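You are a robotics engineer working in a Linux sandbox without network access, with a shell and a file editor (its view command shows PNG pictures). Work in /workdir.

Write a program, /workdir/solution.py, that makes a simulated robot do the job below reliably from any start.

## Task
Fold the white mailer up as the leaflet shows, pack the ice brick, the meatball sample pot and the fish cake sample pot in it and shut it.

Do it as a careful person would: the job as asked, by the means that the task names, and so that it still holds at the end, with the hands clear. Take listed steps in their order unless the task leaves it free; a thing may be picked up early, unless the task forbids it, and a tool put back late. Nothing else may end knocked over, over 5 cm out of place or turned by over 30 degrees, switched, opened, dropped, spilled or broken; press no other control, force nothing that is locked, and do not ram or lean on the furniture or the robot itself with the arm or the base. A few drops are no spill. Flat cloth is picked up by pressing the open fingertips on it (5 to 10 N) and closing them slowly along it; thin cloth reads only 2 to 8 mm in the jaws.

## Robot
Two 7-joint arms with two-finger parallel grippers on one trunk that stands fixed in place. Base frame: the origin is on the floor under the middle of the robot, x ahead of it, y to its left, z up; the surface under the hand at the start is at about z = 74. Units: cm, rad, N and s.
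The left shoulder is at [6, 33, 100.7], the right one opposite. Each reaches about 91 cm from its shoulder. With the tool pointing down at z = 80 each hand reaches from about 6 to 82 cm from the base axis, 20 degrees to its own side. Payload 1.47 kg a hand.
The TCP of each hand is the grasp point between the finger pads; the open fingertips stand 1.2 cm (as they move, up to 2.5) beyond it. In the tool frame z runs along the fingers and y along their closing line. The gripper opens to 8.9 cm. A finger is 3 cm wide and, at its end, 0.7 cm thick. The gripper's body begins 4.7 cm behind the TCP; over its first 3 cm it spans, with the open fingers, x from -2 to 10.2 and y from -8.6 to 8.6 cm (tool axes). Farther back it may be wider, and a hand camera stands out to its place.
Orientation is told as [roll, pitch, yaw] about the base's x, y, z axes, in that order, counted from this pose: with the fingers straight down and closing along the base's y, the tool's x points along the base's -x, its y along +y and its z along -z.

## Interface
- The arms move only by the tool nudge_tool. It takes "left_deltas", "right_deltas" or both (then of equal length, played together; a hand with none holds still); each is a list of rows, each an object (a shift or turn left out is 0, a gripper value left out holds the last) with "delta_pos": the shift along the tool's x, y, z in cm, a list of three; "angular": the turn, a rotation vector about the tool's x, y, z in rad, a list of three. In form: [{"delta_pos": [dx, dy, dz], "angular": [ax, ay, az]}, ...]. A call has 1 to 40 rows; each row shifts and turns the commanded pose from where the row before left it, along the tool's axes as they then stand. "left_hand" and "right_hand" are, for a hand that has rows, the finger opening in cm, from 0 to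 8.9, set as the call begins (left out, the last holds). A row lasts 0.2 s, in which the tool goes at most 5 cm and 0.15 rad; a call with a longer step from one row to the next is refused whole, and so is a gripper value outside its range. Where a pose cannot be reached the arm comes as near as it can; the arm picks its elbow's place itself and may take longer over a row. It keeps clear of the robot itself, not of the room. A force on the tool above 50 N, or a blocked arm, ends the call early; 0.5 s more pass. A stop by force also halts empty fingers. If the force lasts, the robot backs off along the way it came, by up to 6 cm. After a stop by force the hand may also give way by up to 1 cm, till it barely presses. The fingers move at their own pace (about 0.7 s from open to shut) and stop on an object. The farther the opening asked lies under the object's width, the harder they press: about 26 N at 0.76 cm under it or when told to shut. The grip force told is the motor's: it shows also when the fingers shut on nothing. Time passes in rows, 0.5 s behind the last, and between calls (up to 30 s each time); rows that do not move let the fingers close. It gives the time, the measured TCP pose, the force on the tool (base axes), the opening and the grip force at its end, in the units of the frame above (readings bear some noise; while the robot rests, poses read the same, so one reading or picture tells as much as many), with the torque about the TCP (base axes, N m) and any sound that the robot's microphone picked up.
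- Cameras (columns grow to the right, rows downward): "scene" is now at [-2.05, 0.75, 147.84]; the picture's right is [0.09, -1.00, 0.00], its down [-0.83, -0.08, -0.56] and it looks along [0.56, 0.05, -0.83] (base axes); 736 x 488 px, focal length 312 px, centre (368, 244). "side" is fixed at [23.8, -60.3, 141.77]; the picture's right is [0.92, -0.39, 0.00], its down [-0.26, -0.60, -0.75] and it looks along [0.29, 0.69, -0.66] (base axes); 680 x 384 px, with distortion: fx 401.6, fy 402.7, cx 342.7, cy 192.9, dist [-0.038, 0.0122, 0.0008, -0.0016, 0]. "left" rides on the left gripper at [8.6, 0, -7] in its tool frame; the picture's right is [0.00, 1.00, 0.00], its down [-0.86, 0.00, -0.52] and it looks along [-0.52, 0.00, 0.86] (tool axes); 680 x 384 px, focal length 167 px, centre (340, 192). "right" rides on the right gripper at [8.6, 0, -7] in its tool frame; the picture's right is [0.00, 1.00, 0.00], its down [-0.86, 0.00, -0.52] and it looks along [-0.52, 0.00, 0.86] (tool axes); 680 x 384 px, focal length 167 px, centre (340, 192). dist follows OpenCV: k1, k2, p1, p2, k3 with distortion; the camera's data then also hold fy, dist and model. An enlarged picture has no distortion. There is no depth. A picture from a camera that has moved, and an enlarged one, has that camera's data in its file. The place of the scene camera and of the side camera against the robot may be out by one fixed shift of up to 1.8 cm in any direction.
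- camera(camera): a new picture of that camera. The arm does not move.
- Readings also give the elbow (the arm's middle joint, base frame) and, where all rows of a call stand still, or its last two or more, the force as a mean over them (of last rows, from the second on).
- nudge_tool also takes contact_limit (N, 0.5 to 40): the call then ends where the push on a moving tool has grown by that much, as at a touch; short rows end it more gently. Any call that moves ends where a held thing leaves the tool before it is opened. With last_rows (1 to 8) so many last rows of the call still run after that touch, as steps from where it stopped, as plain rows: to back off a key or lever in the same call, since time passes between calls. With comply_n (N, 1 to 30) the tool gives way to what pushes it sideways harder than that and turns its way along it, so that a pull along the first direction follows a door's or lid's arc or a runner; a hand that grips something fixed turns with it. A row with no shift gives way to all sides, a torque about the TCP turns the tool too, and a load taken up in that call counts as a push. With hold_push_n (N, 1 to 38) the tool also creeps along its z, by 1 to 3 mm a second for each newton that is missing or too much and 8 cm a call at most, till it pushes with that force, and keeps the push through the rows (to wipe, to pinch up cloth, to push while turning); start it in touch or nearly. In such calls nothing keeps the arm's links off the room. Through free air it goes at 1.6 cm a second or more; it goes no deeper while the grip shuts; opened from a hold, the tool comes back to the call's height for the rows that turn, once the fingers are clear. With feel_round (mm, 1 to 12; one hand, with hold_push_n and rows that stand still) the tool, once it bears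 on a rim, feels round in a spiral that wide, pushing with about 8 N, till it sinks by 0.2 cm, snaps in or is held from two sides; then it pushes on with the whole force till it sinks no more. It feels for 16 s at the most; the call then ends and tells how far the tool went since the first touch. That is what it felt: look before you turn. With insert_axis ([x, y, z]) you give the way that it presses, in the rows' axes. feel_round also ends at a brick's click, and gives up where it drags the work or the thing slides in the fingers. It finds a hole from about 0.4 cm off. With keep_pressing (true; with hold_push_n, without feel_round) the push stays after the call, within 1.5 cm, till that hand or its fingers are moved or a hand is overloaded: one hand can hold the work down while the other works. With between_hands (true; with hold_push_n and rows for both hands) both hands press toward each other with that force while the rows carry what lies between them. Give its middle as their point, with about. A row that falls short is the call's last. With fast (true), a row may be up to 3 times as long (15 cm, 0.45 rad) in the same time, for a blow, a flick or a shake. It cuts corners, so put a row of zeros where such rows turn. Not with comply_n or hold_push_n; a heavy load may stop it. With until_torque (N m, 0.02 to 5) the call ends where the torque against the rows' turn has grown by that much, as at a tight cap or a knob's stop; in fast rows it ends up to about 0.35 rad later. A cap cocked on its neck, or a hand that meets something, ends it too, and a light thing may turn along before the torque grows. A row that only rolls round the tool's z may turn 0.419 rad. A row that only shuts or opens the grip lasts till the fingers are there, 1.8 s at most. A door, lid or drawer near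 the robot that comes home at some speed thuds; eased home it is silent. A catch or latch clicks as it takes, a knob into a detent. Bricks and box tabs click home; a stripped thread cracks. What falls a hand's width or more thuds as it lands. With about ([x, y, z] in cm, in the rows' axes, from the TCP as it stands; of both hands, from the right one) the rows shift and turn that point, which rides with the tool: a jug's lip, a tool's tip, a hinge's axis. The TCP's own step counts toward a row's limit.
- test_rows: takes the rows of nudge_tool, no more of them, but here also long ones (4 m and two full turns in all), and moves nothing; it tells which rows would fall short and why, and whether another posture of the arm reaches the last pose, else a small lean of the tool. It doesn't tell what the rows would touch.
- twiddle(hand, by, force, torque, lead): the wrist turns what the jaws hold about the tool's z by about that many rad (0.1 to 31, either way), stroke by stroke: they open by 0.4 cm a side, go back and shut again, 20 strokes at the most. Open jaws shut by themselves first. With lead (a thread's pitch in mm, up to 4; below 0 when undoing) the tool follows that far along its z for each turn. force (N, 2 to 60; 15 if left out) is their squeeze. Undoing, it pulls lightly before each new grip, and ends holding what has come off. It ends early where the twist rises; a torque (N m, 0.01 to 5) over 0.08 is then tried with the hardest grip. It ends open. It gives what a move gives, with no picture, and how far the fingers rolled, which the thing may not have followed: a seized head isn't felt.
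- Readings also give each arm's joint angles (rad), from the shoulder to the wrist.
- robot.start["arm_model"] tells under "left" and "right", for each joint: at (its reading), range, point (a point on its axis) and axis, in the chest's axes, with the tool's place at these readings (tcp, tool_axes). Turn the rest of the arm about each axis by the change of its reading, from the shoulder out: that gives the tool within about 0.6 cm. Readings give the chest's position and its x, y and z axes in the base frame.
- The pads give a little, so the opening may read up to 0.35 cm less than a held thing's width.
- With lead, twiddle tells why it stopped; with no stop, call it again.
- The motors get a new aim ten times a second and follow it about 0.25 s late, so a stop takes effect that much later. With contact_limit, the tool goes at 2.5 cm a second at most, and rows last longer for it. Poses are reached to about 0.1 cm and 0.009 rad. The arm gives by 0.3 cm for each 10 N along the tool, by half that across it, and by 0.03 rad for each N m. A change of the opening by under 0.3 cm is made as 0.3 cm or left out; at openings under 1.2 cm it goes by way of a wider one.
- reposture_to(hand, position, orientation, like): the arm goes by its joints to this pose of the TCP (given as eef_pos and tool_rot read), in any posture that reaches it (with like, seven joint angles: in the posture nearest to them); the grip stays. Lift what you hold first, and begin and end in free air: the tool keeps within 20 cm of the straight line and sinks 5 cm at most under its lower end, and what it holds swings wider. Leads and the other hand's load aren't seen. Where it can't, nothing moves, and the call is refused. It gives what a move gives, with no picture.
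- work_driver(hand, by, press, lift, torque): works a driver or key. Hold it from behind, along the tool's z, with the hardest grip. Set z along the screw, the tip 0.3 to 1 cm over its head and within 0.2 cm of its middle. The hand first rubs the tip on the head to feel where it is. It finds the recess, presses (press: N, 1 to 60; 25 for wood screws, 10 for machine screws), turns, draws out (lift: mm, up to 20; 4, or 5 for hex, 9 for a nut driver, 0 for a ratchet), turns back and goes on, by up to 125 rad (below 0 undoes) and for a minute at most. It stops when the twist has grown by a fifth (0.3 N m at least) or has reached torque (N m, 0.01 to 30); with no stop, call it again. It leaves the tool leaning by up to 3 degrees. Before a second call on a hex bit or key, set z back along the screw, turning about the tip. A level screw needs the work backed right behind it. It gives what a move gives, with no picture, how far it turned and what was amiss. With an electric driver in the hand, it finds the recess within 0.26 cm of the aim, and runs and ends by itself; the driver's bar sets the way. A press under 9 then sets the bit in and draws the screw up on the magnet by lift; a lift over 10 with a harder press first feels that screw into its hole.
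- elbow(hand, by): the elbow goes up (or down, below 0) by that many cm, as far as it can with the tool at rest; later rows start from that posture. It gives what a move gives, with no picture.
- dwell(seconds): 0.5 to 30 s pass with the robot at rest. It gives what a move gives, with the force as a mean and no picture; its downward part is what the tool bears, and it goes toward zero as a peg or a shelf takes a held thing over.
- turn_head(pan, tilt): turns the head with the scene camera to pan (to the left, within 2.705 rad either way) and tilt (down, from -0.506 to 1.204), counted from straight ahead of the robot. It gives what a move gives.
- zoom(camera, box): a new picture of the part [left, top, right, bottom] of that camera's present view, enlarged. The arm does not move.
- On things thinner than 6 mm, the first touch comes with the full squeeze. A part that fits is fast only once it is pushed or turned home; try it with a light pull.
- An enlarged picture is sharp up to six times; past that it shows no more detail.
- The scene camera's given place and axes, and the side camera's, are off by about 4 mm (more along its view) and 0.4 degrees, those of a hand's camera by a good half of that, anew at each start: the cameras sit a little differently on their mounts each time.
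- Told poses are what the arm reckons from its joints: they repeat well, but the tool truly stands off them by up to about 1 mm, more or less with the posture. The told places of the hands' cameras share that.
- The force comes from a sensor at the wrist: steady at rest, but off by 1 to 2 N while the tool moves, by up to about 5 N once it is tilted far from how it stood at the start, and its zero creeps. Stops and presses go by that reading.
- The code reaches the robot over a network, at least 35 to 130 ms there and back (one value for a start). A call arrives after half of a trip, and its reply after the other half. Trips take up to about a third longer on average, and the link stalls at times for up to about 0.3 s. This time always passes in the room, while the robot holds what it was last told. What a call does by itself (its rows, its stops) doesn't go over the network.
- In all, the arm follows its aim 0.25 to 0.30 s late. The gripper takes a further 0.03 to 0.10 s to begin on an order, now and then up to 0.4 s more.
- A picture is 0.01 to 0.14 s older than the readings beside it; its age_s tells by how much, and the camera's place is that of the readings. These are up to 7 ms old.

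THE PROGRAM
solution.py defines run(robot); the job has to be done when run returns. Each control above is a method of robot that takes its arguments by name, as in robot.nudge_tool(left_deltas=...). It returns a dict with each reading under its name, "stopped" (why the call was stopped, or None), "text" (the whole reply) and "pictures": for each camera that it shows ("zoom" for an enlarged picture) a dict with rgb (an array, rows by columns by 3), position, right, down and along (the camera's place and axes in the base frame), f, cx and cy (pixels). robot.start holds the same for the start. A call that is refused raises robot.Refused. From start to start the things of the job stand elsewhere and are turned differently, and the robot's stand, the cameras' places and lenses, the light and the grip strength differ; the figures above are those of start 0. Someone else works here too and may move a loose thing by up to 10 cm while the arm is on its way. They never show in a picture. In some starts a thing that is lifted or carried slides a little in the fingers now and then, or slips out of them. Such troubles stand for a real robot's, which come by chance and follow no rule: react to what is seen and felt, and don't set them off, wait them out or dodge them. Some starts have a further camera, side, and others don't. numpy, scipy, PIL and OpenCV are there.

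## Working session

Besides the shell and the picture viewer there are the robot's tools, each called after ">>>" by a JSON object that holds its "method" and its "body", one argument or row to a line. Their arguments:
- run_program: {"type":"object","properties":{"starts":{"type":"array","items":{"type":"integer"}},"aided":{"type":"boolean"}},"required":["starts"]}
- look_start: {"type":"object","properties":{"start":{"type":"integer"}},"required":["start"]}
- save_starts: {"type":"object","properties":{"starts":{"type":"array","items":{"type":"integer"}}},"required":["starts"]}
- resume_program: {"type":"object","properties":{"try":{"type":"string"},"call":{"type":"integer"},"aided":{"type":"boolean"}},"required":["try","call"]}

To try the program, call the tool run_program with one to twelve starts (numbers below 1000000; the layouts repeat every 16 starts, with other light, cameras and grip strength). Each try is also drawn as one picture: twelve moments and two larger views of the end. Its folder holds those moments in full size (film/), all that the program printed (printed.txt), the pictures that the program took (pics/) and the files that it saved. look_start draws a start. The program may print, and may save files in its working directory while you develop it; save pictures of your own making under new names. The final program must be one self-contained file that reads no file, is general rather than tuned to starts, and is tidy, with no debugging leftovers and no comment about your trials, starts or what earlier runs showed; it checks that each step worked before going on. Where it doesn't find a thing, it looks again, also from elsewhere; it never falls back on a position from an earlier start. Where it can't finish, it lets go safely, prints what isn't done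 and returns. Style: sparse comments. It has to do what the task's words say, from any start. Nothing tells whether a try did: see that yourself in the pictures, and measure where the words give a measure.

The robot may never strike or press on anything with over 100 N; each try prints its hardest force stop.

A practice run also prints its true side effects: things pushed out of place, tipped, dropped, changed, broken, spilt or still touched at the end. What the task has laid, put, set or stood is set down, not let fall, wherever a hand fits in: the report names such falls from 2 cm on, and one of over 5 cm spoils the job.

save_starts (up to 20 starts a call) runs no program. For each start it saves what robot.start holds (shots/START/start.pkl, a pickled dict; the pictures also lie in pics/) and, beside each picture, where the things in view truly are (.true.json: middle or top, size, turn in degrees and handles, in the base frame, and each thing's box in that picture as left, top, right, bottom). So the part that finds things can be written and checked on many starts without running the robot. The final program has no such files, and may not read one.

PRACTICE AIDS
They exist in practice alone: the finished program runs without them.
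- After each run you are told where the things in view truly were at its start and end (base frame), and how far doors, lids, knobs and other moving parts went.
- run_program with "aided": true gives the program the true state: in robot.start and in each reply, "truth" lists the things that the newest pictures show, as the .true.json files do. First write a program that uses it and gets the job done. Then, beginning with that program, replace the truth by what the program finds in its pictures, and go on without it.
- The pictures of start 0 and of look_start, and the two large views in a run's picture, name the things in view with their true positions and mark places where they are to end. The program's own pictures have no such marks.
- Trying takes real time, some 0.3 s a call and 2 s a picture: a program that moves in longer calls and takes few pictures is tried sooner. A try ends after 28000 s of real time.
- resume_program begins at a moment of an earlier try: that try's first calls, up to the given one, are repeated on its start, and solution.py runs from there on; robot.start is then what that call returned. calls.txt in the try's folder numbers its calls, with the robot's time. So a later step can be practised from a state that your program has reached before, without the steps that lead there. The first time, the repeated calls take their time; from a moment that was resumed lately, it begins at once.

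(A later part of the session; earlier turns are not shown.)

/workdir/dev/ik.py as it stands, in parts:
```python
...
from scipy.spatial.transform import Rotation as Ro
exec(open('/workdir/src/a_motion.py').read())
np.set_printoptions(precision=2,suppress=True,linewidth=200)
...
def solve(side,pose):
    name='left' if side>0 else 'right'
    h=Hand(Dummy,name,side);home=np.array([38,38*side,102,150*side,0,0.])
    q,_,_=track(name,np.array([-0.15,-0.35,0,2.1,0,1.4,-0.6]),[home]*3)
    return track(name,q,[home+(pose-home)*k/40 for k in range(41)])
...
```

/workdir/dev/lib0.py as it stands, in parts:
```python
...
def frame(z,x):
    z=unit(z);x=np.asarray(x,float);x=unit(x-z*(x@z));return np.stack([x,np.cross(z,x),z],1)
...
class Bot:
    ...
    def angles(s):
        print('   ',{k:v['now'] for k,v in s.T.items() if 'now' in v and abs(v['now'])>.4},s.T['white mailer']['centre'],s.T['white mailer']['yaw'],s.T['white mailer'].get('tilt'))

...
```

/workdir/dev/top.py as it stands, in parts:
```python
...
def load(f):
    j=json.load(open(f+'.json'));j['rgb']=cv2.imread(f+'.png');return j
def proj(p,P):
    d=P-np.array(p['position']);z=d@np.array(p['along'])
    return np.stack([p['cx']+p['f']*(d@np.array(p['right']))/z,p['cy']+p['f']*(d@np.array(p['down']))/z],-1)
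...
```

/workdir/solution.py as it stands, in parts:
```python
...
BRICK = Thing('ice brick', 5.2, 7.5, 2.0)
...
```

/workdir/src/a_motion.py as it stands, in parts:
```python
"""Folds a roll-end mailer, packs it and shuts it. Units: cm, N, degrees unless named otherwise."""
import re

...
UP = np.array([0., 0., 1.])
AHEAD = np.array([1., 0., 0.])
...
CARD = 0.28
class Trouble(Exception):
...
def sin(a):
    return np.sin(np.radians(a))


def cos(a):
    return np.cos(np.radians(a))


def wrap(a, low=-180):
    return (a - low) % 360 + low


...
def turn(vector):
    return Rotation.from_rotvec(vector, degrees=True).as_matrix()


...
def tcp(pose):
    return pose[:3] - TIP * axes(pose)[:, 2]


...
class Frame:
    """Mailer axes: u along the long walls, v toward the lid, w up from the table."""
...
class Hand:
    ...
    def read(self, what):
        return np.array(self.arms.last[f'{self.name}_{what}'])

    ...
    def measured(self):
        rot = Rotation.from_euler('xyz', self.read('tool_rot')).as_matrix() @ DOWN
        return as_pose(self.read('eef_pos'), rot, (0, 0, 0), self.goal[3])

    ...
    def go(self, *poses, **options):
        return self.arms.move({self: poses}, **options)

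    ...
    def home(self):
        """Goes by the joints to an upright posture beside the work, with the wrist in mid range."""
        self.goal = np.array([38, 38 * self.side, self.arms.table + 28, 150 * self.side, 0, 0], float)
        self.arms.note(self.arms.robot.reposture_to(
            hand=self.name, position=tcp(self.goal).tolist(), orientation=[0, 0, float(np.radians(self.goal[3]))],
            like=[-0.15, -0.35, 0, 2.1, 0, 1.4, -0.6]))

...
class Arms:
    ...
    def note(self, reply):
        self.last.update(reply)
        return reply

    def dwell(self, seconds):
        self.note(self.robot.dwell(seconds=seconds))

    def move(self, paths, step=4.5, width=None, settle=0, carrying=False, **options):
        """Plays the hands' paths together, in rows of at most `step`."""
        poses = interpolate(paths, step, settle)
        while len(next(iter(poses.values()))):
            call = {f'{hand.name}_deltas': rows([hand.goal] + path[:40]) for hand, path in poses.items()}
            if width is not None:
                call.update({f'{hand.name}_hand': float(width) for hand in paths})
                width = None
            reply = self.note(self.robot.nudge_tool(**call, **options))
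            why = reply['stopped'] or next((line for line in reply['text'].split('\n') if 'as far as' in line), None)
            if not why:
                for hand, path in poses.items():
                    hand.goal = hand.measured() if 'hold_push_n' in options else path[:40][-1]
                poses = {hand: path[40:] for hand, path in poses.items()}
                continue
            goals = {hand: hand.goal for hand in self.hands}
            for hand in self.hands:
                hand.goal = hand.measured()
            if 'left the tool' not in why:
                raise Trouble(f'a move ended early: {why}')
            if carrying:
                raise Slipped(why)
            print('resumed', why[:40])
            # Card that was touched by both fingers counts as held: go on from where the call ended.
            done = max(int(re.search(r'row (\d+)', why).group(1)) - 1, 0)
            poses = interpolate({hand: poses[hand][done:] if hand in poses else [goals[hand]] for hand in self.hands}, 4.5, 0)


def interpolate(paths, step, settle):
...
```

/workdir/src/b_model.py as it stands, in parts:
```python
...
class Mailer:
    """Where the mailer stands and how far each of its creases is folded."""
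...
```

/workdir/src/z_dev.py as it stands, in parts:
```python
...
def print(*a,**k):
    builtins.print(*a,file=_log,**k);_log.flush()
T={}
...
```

```bash
cd /workdir && cat > src/b_vision.py <<'E'


class View:
    """A picture and its camera. `error` is the camera's true shift and turn, in its own axes."""

    def __init__(self, camera, picture, error):
        self.camera, self.error = camera, error
        self.rgb = np.ascontiguousarray(picture['rgb'], np.uint8)
        self.told = np.array(picture['position']), np.array([picture[k] for k in ('right', 'down', 'along')])
        self.f, self.centre = picture['f'], np.array([picture['cx'], picture['cy']]) - 0.5
        self.size = np.array(self.rgb.shape[1::-1])
        self.grey = cv2.GaussianBlur(self.rgb.mean(2).astype(np.float32), (0, 0), 0.9)
        self.slopes = {}

    @property
    def position(self):
        return self.told[0] + self.error[:3] @ self.told[1]

    @property
    def axes(self):
        return turn(self.error[3:]) @ self.told[1]

    def project(self, points):
        d = (points - self.position) @ self.axes.T
        return self.centre + self.f * d[..., :2] / np.maximum(d[..., 2:], 1)

    def scale(self, points):
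        return self.f / np.maximum((points - self.position) @ self.axes[2], 1)

    def on_level(self, pixels, z):
        rays = np.concatenate([(pixels - self.centre) / self.f, np.ones(pixels.shape[:-1] + (1,))], -1) @ self.axes
        return self.position + rays * (z - self.position[2]) / np.minimum(rays[..., 2:], -1e-3)

    def shows(self, pixels, margin=3):
        return np.all((pixels > margin) & (pixels < self.size - 1 - margin), -1)

    def falling(self, pixels, normals, blur):
        """From -1 to 1: how clearly the picture gets darker along `normals`."""
        blur = max(round(blur), 1)
        if blur not in self.slopes:
            soft = cv2.GaussianBlur(np.log(self.grey + 20), (0, 0), blur)
            slope = np.stack(np.gradient(soft)[::-1], -1) * blur
            self.slopes[blur] = slope / (np.linalg.norm(slope, axis=-1, keepdims=True) + 0.04)
        at = np.clip(np.rint(pixels).astype(int), 0, self.size - 1)
        return -(self.slopes[blur][at[..., 1], at[..., 0]] * normals).sum(-1) * self.shows(pixels)


def within(outline, points, margin=0.):
    """Whether the points lie in the convex outline, grown by `margin`."""
    corners = np.array(outline)
    return (points @ sides(corners).T - (corners * sides(corners)).sum(1)).max(-1) < margin


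def sides(corners):
    along = np.roll(corners, -1, 0) - corners
    normals = along[:, ::-1] * [1, -1] / np.linalg.norm(along, axis=1, keepdims=True)
    return normals * np.sign(((corners - corners.mean(0)) * normals).sum(1, keepdims=True))


def rim_samples():
    """Points round every panel: panel, flat place, outward normal, and the panel beyond if it is a crease."""
    samples = []
    for i, (*_, outline) in enumerate(PANELS.values()):
        corners = np.array(outline)
        for a, b, normal in zip(corners, np.roll(corners, -1, 0), sides(corners)):
            count = int(np.linalg.norm(b - a) / 0.6)
            for point in a + (b - a) * (np.arange(count)[:, None] + 0.5) / max(count, 1):
                beyond = [j for j, (*_, other) in enumerate(PANELS.values()) if j != i and within(other, point + normal * 0.05)]
                if abs(point[0]) > 1.2 or point[1] > -10:
                    samples.append((i, (*point, 0), (*normal, 0), beyond[0] if beyond else -1))
    return [np.array(column) for column in zip(*samples)]


PANEL, FLAT, NORMAL, BEYOND = rim_samples()


class Outline:
    """The edges of the mailer's faces that a view should show."""

    def __init__(self, mailer, view):
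        self.view = view
        rots, shifts = map(np.array, zip(*mailer.placements().values()))
        eyes = np.einsum('pij,pi->pj', rots, view.position - shifts)
        facing = np.sign(eyes[:, 2])
        flat = FLAT + (NORMAL * (BEYOND >= 0)[:, None] + UP * facing[PANEL, None]) * CARD / 2
        points = np.einsum('nij,nj->ni', rots[PANEL], flat) + shifts[PANEL]
        seen = (BEYOND < 0) | (facing[PANEL] < 0) & (facing[BEYOND] > 0)
        seen &= (np.abs(eyes[:, 2]) > 0.12 * np.linalg.norm(eyes, axis=1))[PANEL] & view.shows(view.project(points))
        for j, (*_, outline) in enumerate(PANELS.values()):
            local = (points - shifts[j]) @ rots[j]
            part = local[:, 2:] / (local[:, 2:] - eyes[j, 2])
            seen &= ~((part[:, 0] > 0) & (part[:, 0] < 1) & (PANEL != j) & (BEYOND != j)
                      & within(outline, (local + (eyes[j] - local) * part)[:, :2], 0.15))
        self.panel, self.flat, self.points = PANEL[seen], flat[seen], points[seen]
        self.outward = np.einsum('nij,nj->ni', rots[self.panel], NORMAL[seen])
        self.along = np.cross(self.outward, rots[self.panel, :, 2])
        self.scale = view.scale(self.points)

    def in_picture(self, rot=np.eye(3), shift=0):
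        pixels, ahead, out = (self.view.project((self.points + d * 0.1) @ rot.T + shift) for d in (0, self.along, self.outward))
        normals = (ahead - pixels)[..., ::-1] * [1, -1]
        normals *= np.sign(((out - pixels) * normals).sum(-1, keepdims=True)) / (np.linalg.norm(normals, axis=-1, keepdims=True) + 1e-9)
        return pixels, normals

    def evidence(self, blur, *placing):
        return self.view.falling(*self.in_picture(*placing), blur * np.median(self.scale) if len(self.scale) else 1)

    def match(self, reach):
        """Looks up to `reach` across each edge for a step from bright to dark."""
        pixels, self.normals = self.in_picture()
        span = np.maximum(self.scale * reach, 2.5)[:, None]
        steps = np.arange(-int(span.max(initial=0)) - 3, int(span.max(initial=0)) + 4)
        line = pixels[:, None] + self.normals[:, None] * steps[:, None]
        profile = sum(ndimage.map_coordinates(self.view.grey, (line + self.normals[:, None, ::-1] * [k, -k]).T[::-1], order=1, mode='nearest').T
                      for k in (-1.5, 0, 1.5))
        fall = profile[:, :-2] - profile[:, 2:]
        strength = np.minimum(fall / (profile[:, :-2] + 30), 0.2)[:, 1:-1]
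        peak = (fall[:, 1:-1] >= fall[:, :-2]) & (fall[:, 1:-1] > fall[:, 2:]) & (strength > 0.035) & (np.abs(steps[2:-2]) <= span)
        best = np.argmax(peak * strength * np.exp(-(steps[2:-2] / span) ** 2), 1)
        row = np.arange(len(best))
        a, b, c = (fall[row, best + k] for k in range(3))
        self.found = peak[row, best]
        self.target = pixels + self.normals * (steps[2 + best] + 0.5 * (a - c) / np.minimum(a - 2 * b + c, -1e-6))[:, None]

    def misses(self, placements):
        rots, shifts = placements
        points = np.einsum('nij,nj->ni', rots[self.panel], self.flat) + shifts[self.panel]
        return np.where(self.found, ((self.view.project(points) - self.target) * self.normals).sum(1) / self.scale, 0)


def fit(mailer, views, creases=(), cameras=(), reaches=(1.0, 0.5, 0.3, 0.2)):
    """Moves the model, the named creases and the named cameras till the edges meet those in the views.
    Notes for each panel how many of its edge points should be seen and how many are."""
    errors = {view.camera: view.error for view in views if view.camera in cameras}
    start = np.r_[mailer.frame.origin, mailer.frame.yaw, [mailer.angles[name] for name in creases]]
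    prior = np.concatenate([start] + [np.zeros(6) for _ in errors])
    spread = np.concatenate([[5, 5, 1 if cameras else 1e-3, 20], [20] * len(creases)]
                            + [[1] * 3 + [0.4] * 3 if camera == 'scene' else [0.25] * 6 for camera in errors])
    x = np.concatenate([start, *errors.values()])

    def put(x):
        mailer.frame = Frame(*x[:4])
        mailer.angles.update(zip(creases, x[4:]))
        for error, values in zip(errors.values(), x[len(start):].reshape(-1, 6)):
            error[:] = values
        return tuple(map(np.array, zip(*mailer.placements().values())))

    def misses(x):
        placements = put(x)
        return np.concatenate([outline.misses(placements) for outline in outlines])

    for reach in reaches:
        outlines = [Outline(mailer, view) for view in views]
        for outline in outlines:
            outline.match(reach)
        miss = misses(x)
        slope = np.array([(misses(x + d) - miss) / 0.01 for d in np.eye(len(x)) * 0.01]).T
        change = np.zeros(len(x))
        for tolerance in np.geomspace(reach, reach / 5, 6):
            weight = 1 / (1 + ((miss + slope @ change) / tolerance) ** 2) ** 2 / 0.1 ** 2
            change = -np.linalg.solve(slope.T * weight @ slope + np.diag(spread ** -2.), slope.T * weight @ miss + (x - prior) / spread ** 2)
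        x = x + change
        put(x)
    met = (np.abs(misses(x)) < 0.11) & np.concatenate([outline.found for outline in outlines])
    panel = np.concatenate([outline.panel for outline in outlines])
    mailer.support = {name: (int(met[panel == i].sum()), int((panel == i).sum())) for i, name in enumerate(PANELS)}
    return met.sum() / max(len(met), 50)


def search(mailer, view, shifts, turns, blur):
    """The best few places for the mailer as it is folded, among these shifts and turns."""
    outline, centre = Outline(mailer, view), mailer.frame.origin
    for name in ('points', 'along', 'outward'):
        setattr(outline, name, getattr(outline, name)[::3])
    ranked = []
    for angle in turns:
        rot = turn([0, 0, angle])
        scores = outline.evidence(blur, rot, (centre - rot @ centre + shifts)[:, None]).mean(1)
        ranked.append((scores.max(), angle, shifts[scores.argmax()]))
    ranked.sort(key=lambda entry: -entry[0])
    return [Mailer(Frame(*(centre + shift), mailer.frame.yaw + angle), mailer.angles) for _, angle, shift in ranked[:6]]


def grid(x, y, step):
    return np.array([(a, b, 0) for a in np.arange(-x, x + 0.01, step) for b in np.arange(-y, y + 0.01, step)])


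def scan(mailer, views, crease, angles):
    """Sets one crease to the angle that the views bear out best."""
    def score(angle):
        mailer.angles[crease] = angle
        return sum((Outline(mailer, view).evidence(0.2) - 0.3).sum() for view in views)

    mailer.angles[crease] = max([mailer.angles[crease], *angles], key=score)
E
cat > dev/vt.py <<'E'
import pickle,json,glob,sys,time
for f in ('a_motion','b_model','b_vision'): exec(open(f'/workdir/src/{f}.py').read())
np.set_printoptions(precision=2,suppress=True,linewidth=200)
def truth(s):
    th={}
    for f in glob.glob(f'/workdir/shots/{s}/pics/*.true.json'):
        for t in json.load(open(f))['things']: th[t['name']]=t
    return th
def draw(m,v,reach=.2):
    im=v.rgb[...,::-1].copy();o=Outline(m,v)
    if not len(o.panel): return im
    o.match(reach)
    pl=tuple(map(np.array, zip(*m.placements().values())));ok=o.found&(abs(o.misses(pl))<.11)
    for p,k in zip(o.in_picture()[0],ok): cv2.circle(im,tuple(np.rint(p*16).astype(int)),20,(0,200,0) if k else (0,0,255),-1,cv2.LINE_AA,4)
    return im
E
cat > /tmp/t1.py <<'E'
exec(open('/workdir/dev/vt.py').read())
print(len(PANEL))
for s in range(16):
    st=pickle.load(open(f'/workdir/shots/{s}/start.pkl','rb'));t=truth(s)['white mailer']
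    t0=time.time()
    V=[View(c,st['pictures'][c],np.zeros(6)) for c in ('scene','left','right')]
    c=search(Mailer(Frame(52,0,74,0)),V[0],grid(28,26,1.5),np.arange(0,360,5),0.8)
    t1=time.time()
    q=[fit(m,V[:1],cameras=['scene'],reaches=(1.5,1,.6,.4)) if not V[0].error.fill(0) else 0 for m in c]
    V[0].error.fill(0);m=c[int(np.argmax(q))];m.frame.origin[2]=74
    a=m.frame.origin-[*t['centre'][:2],74]
    print(s,np.array(q),a,round(wrap(m.frame.yaw-t['yaw']),1),round(t1-t0,1),round(time.time()-t1,1))
E
python3 /tmp/t1.py
```

```text
817
0 [0.73 0.73 0.73 0.1  0.11 0.73] [-0.03  1.05  0.  ] 0.0 1.8 0.1
1 [0.76 0.76 0.76 0.45 0.45 0.11] [ 0.14 -0.59  0.  ] 0.4 2.1 0.2
2 [0.76 0.76 0.76 0.41 0.76 0.13] [ 0.37 -1.36  0.  ] -0.4 2.2 0.2
3 [0.77 0.77 0.77 0.44 0.09 0.44] [-0.98  0.48  0.  ] 0.4 2.0 0.2
4 [0.71 0.71 0.71 0.71 0.09 0.09] [-1.01  0.53  0.  ] -0.4 2.1 0.2
5 [0.74 0.74 0.74 0.42 0.42 0.74] [-1.69  0.8   0.  ] 0.2 1.8 0.2
6 [0.74 0.74 0.74 0.4  0.74 0.09] [1.03 0.84 0.  ] 0.7 2.3 0.2
7 [0.73 0.73 0.73 0.43 0.73 0.1 ] [0.68 0.99 0.  ] -0.0 2.2 0.2
8 [0.78 0.78 0.78 0.78 0.44 0.44] [0.78 0.64 0.  ] 0.0 2.1 0.2
9 [0.76 0.76 0.76 0.1  0.76 0.75] [0.75 0.12 0.  ] -0.5 2.3 0.2
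10 [0.77 0.77 0.77 0.42 0.42 0.77] [0.73 0.76 0.  ] -0.2 2.1 0.2
11 [0.78 0.78 0.78 0.1  0.09 0.1 ] [-0.56 -0.75  0.  ] 0.4 2.2 0.2
12 [0.75 0.75 0.75 0.41 0.09 0.75] [-0.72 -0.02  0.  ] 0.3 2.2 0.2
13 [0.71 0.71 0.71 0.4  0.1  0.08] [0.93 0.31 0.  ] 0.4 2.1 0.1
14 [0.75 0.75 0.75 0.51 0.1  0.13] [0.53 0.6  0.  ] 0.3 2.3 0.2
15 [0.74 0.74 0.74 0.74 0.1  0.09] [-0.4   0.21  0.  ] -1.0 2.4 0.2
```

```bash
cd /workdir && cat >> dev/vt.py <<'E'
def loadpic(f):
    j=json.load(open(f+'.json'));j['rgb']=cv2.imread(f+'.png')[...,::-1];return j
E
ls runs/002_start14/pics/*.png; cat > /tmp/t1.py <<'E'
exec(open('/workdir/dev/vt.py').read())
e=np.zeros(6)
V=[View('scene',loadpic(f'/workdir/runs/002_start14/pics/00{k}_zoom'),e) for k in (6,7,8,9)]
m=Mailer(Frame(41.8,2,74,-90))
print(fit(m,V,cameras=['scene']),m.frame.origin,m.frame.yaw,e,m.support)
ims=[draw(m,v) for v in V]
cv2.imwrite('/tmp/a.png',np.vstack([np.hstack(ims[:2]),np.hstack(ims[2:])]))
E
python3 /tmp/t1.py
```

```text
runs/002_start14/pics/000_left.png
runs/002_start14/pics/000_right.png
runs/002_start14/pics/000_scene.png
runs/002_start14/pics/000_side.png
runs/002_start14/pics/001_zoom.png
runs/002_start14/pics/002_zoom.png
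runs/002_start14/pics/003_zoom.png
runs/002_start14/pics/004_zoom.png
runs/002_start14/pics/005_zoom.png
runs/002_start14/pics/006_zoom.png
runs/002_start14/pics/007_zoom.png
runs/002_start14/pics/008_zoom.png
runs/002_start14/pics/009_zoom.png
0.9862778730703259 [41.75  1.94 74.09] -89.69743633379228 [-0.    0.04  0.07 -0.14 -0.01  0.  ] {'floor': (0, 0), 'front': (47, 47), 'back': (6, 6), 'lid': (8, 8), 'tuck': (64, 64), ('front ear', 1): (29, 29), ('back ear', 1): (54, 54), ('wing', 1): (44, 44), ('outer', 1): (42, 45), ('top', 1): (5, 5), ('inner', 1): (60, 63), ('front ear', -1): (36, 36), ('back ear', -1): (50, 50), ('wing', -1): (40, 40), ('outer', -1): (43, 45), ('top', -1): (5, 5), ('inner', -1): (42, 42)}
```

View /tmp/a.png

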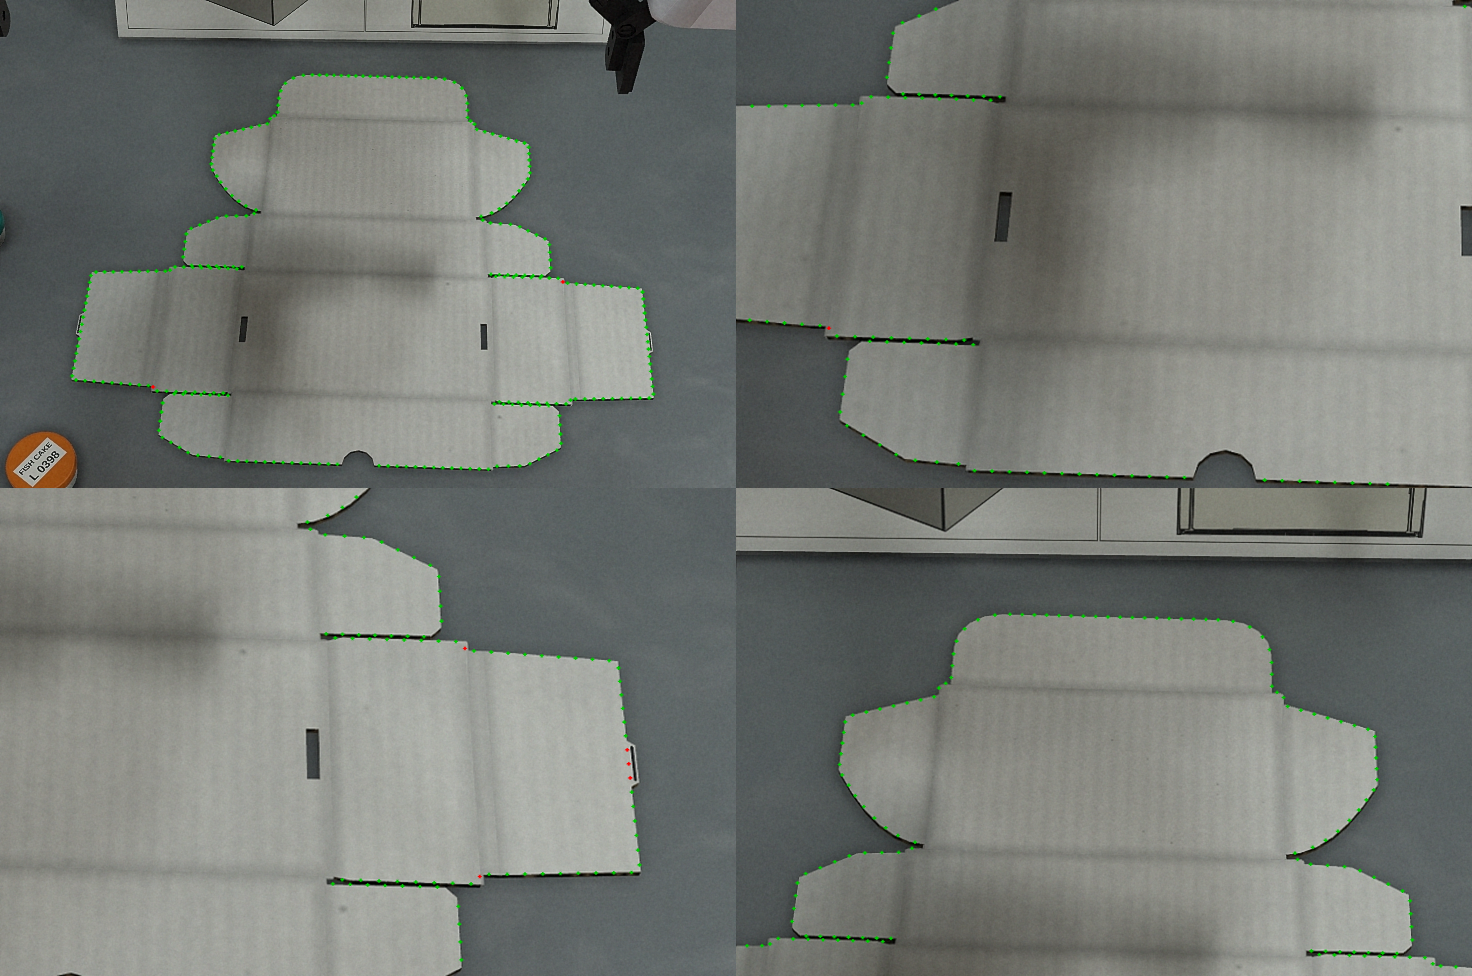

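```bash
cd /workdir && cat > src/b_zeyes.py <<'E'


def solid(thing):
    """Points round the coloured part of a thing that stands on the origin with its length along x."""
    radius, low = (0.5, 0.2) if thing is BRICK else (thing.width / 2, 1.6)
    ways = np.array([(cos(a), sin(a)) for a in np.arange(7.5, 360, 15)])
    ring = ways * radius + np.sign(ways) * (np.array([thing.length, thing.width]) / 2 - radius)
    return np.array([(*point, z) for point in ring for z in (low, thing.height)])


def sightings(thing, view, level):
    """Patches of the thing's colour and shape: how well each fits, where it stands, and its long axis."""
    hue, saturation, value = np.moveaxis(cv2.cvtColor(cv2.blur(view.rgb, (2, 2)).astype(np.float32) / 255, cv2.COLOR_RGB2HSV), -1, 0)
    mask = ((hue > thing.hues[0]) & (hue < thing.hues[1]) & (saturation > 0.45) & (value > 0.12)).astype(np.uint8)
    ways = np.array([(cos(a), sin(a)) for a in range(0, 360, 10)]).T
    shape, found = solid(thing), []
    for contour in cv2.findContours(cv2.morphologyEx(mask, cv2.MORPH_CLOSE, np.ones((3, 3))), cv2.RETR_EXTERNAL, cv2.CHAIN_APPROX_SIMPLE)[0]:
        hull = cv2.convexHull(contour)[:, 0] - 0.5
        flat = view.on_level(hull, level + thing.height)[:, :2].astype(np.float32)
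        if len(hull) < 5 or not 0.3 < cv2.contourArea(flat) / (thing.width * thing.length) < 2.5:
            continue
        centre, (a, b), angle = cv2.minAreaRect(flat)
        scale = view.scale(np.array([*centre, level]))

        def misses(x):
            pixels = view.project(shape @ turn([0, 0, x[2]]).T + [*x[:2], level])
            return ((pixels @ ways).max(0) - (hull @ ways).max(0) - 0.5) / scale

        best = min((optimize.least_squares(misses, [*centre, yaw], loss='cauchy', f_scale=0.15, x_scale=[1, 1, 15])
                    for yaw in ((angle, angle + 90) if thing is BRICK else (0,))), key=lambda result: result.cost)
        found.append((np.abs(best.fun).mean(), np.array([*best.x[:2], level]), turn([0, 0, wrap(2 * best.x[2]) / 2]) @ AHEAD))
    return sorted((entry for entry in found if entry[0] < 0.45), key=lambda entry: entry[0])


def table_top(mailer, views):
    """The points of a 1 cm grid that lie on the bare table round the blank."""
    points = grid(50, 70, 1).reshape(101, 141, 3) + [60, 0, mailer.frame.origin[2]]
    local = mailer.frame.local(points)[..., :2]
    blank = np.any([within(outline, local, 1) for *_, outline in PANELS.values()], 0)
    ring = ndimage.binary_dilation(blank, iterations=4) & ~blank
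    top = np.zeros(blank.shape, bool)
    for view in views:
        pixels = view.project(points)
        shown = view.shows(pixels)
        if (ring & shown).sum() < 100:
            continue
        colour = np.log(cv2.remap(cv2.blur(view.rgb, (3, 3)), pixels.astype(np.float32), None, cv2.INTER_LINEAR) + 5.)
        colour -= np.median(colour[ring & shown], 0)
        light = colour.mean(-1)
        alike = shown & (np.ptp(colour, axis=-1) < 0.22) & (light > -0.7) & (light < 0.45)
        labels, _ = ndimage.label(ndimage.binary_opening(alike & (ndimage.morphological_gradient(light, 2) < 0.2), iterations=2))
        top |= np.isin(labels, labels[ring & (labels > 0)])
    return points[top]


class Eyes:
    def __init__(self, arms):
        self.arms = arms
        self.errors = {camera: np.zeros(6) for camera in ('scene', 'left', 'right')}
        self.mounts = {}

    def carrier(self, camera):
        if camera == 'scene':
            return np.zeros(3), np.eye(3)
        pose = getattr(self.arms, camera).measured()
        return tcp(pose), axes(pose)

    def whole(self, camera):
        view = View(camera, self.arms.note(self.arms.robot.camera(camera=camera))['pictures'][camera], self.errors[camera])
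        place, rot = self.carrier(camera)
        self.mounts[camera] = view, (view.told[0] - place) @ rot, view.told[1] @ rot
        return view

    def close(self, camera, points):
        """An enlarged picture that holds these points."""
        view, offset, way = self.mounts[camera]
        place, rot = self.carrier(camera)
        view = copy.copy(view)
        view.told = place + rot @ offset, way @ rot.T
        pixels = view.project(points)
        low, high = np.clip(pixels.min(0), 0, view.size - 60), np.clip(pixels.max(0), 0, view.size)
        box = [int(n) for n in (*low, *np.maximum(high, low + 60))]
        return View(camera, self.arms.note(self.arms.robot.zoom(camera=camera, box=box))['pictures']['zoom'], self.errors[camera])

    def round(self, mailer, camera, margin=3):
        return self.close(camera, (mailer.corners()[:, None] + grid(margin, margin, 2 * margin)).reshape(-1, 3))

    def seek(self, mailer, view, reach, turns):
        """Searches a wide view for the mailer as it is folded."""
        places = search(mailer, view, grid(reach, reach, 1.5), turns, 0.8)
        mailer.frame = max(places, key=lambda place: fit(place, [view], reaches=(1.5, 1, 0.6, 0.4))).frame

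    def track(self, mailer, creases, cameras):
        """Measures the mailer's place, and each of `creases` within its range of angles."""
        for again in (False, True):
            if again:
                self.seek(mailer, self.whole('scene'), 15, np.arange(-45, 46, 5))
            views = [self.round(mailer, camera) for camera in cameras]
            fit(mailer, views, reaches=(1.2, 0.6))
            for name, (low, high) in creases.items():
                scan(mailer, views, name, np.arange(low, high + 1, 1.5 if name == 'back' else 3))
            if fit(mailer, views, list(creases), reaches=(0.8, 0.5, 0.3, 0.2)) > 0.4:
                return
        raise Trouble('the mailer is not to be seen')

    def calibrate(self, mailer):
        """Views of the flat blank from opposite sides tell how each camera sits on its mount."""
        for _ in range(3):
            self.track(mailer, {}, ['scene'])
            before, views = mailer.corners(), []
            for hand in self.arms.hands:
                for camera in (AHEAD, np.cross(UP, AHEAD) * hand.side, -AHEAD):
                    hand.go(hand.pose(mailer.frame(0, 4, 22) + [0, 4 * hand.side, 0], camera), width=8.9)
                    self.arms.dwell(0.5)
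                    views.append(self.round(mailer, hand.name, 1.5))
                hand.home()
            views.append(self.round(mailer, 'scene'))
            if fit(mailer, views[-1:]) > 0.5 and np.abs(mailer.corners() - before).max() < 0.2:
                fit(mailer, views, cameras=self.errors, reaches=(1, 0.6, 0.4, 0.3, 0.2))
                self.arms.table = mailer.frame.origin[2]
                return
        raise Trouble('the blank does not lie still')

    def spot(self, thing, views, level, near=None, within=15):
        """Where the thing stands and its long axis, or None."""
        found = [entry for view in views for entry in sightings(thing, view, level)
                 if near is None or np.linalg.norm((entry[1] - near)[:2]) < within]
        return min(found, key=lambda entry: entry[0])[1:] if found else None
E
sed -i 's/^import re$/import copy\nimport re/' src/a_motion.py
python3 - <<'E'
p='/workdir/src/a_motion.py';s=open(p).read()
s=s.replace("""            if 'left the tool' not in why:
                raise Trouble""","""            if 'contact_limit' in options and 'left the tool' not in why and 'as far as' not in why:
                print('touch', why[:90])
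                return False
            if 'left the tool' not in why:
                raise Trouble""")
s=s.replace("for hand in self.hands}, 4.5, 0)\n","for hand in self.hands}, 4.5, 0)\n        return True\n")
s=s.replace('''"""Plays the hands' paths together, in rows of at most `step`."""''','''"""Plays the hands' paths together, in rows of at most `step`. Returns False at a touch that was watched for."""''')
open(p,'w').write(s)
E
grep -n "contact_limit" -r runs/*/log.txt runs/*/printed.txt dev/*.py | head -5; grep -h -o "stopped[^;]*;" runs/0[0-3]*/log.txt runs/0[0-3]*/printed.txt 2>/dev/null | sed 's/[0-9.]\+/N/g' | sort | uniq -c | sort -rn | head
```

```text
dev/e1.py:24:    r=b.go(left=[(np.array([41.3,1.4,76.]),rpy())],step=.2,contact_limit=4);b.st();print(r['text'])
dev/e2.py:11:    b.go(right=[at(W(5,-12.5,-.5),RR)],step=.1,contact_limit=3);b.st('table')
dev/lib0.py:50:                if 'contact_limit' not in kw: raise Abort()
      4 stopped in row N (right hand): the force on the tool passed its limit at N N (the readings are from after the stop);
      2 stopped in row N (left hand): the held thing left the tool;
      2 stopped in row N (left hand): the force on the tool changed by as much as was asked;
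      1 stopped in row N (right hand): the force on the tool changed by as much as was asked;
```

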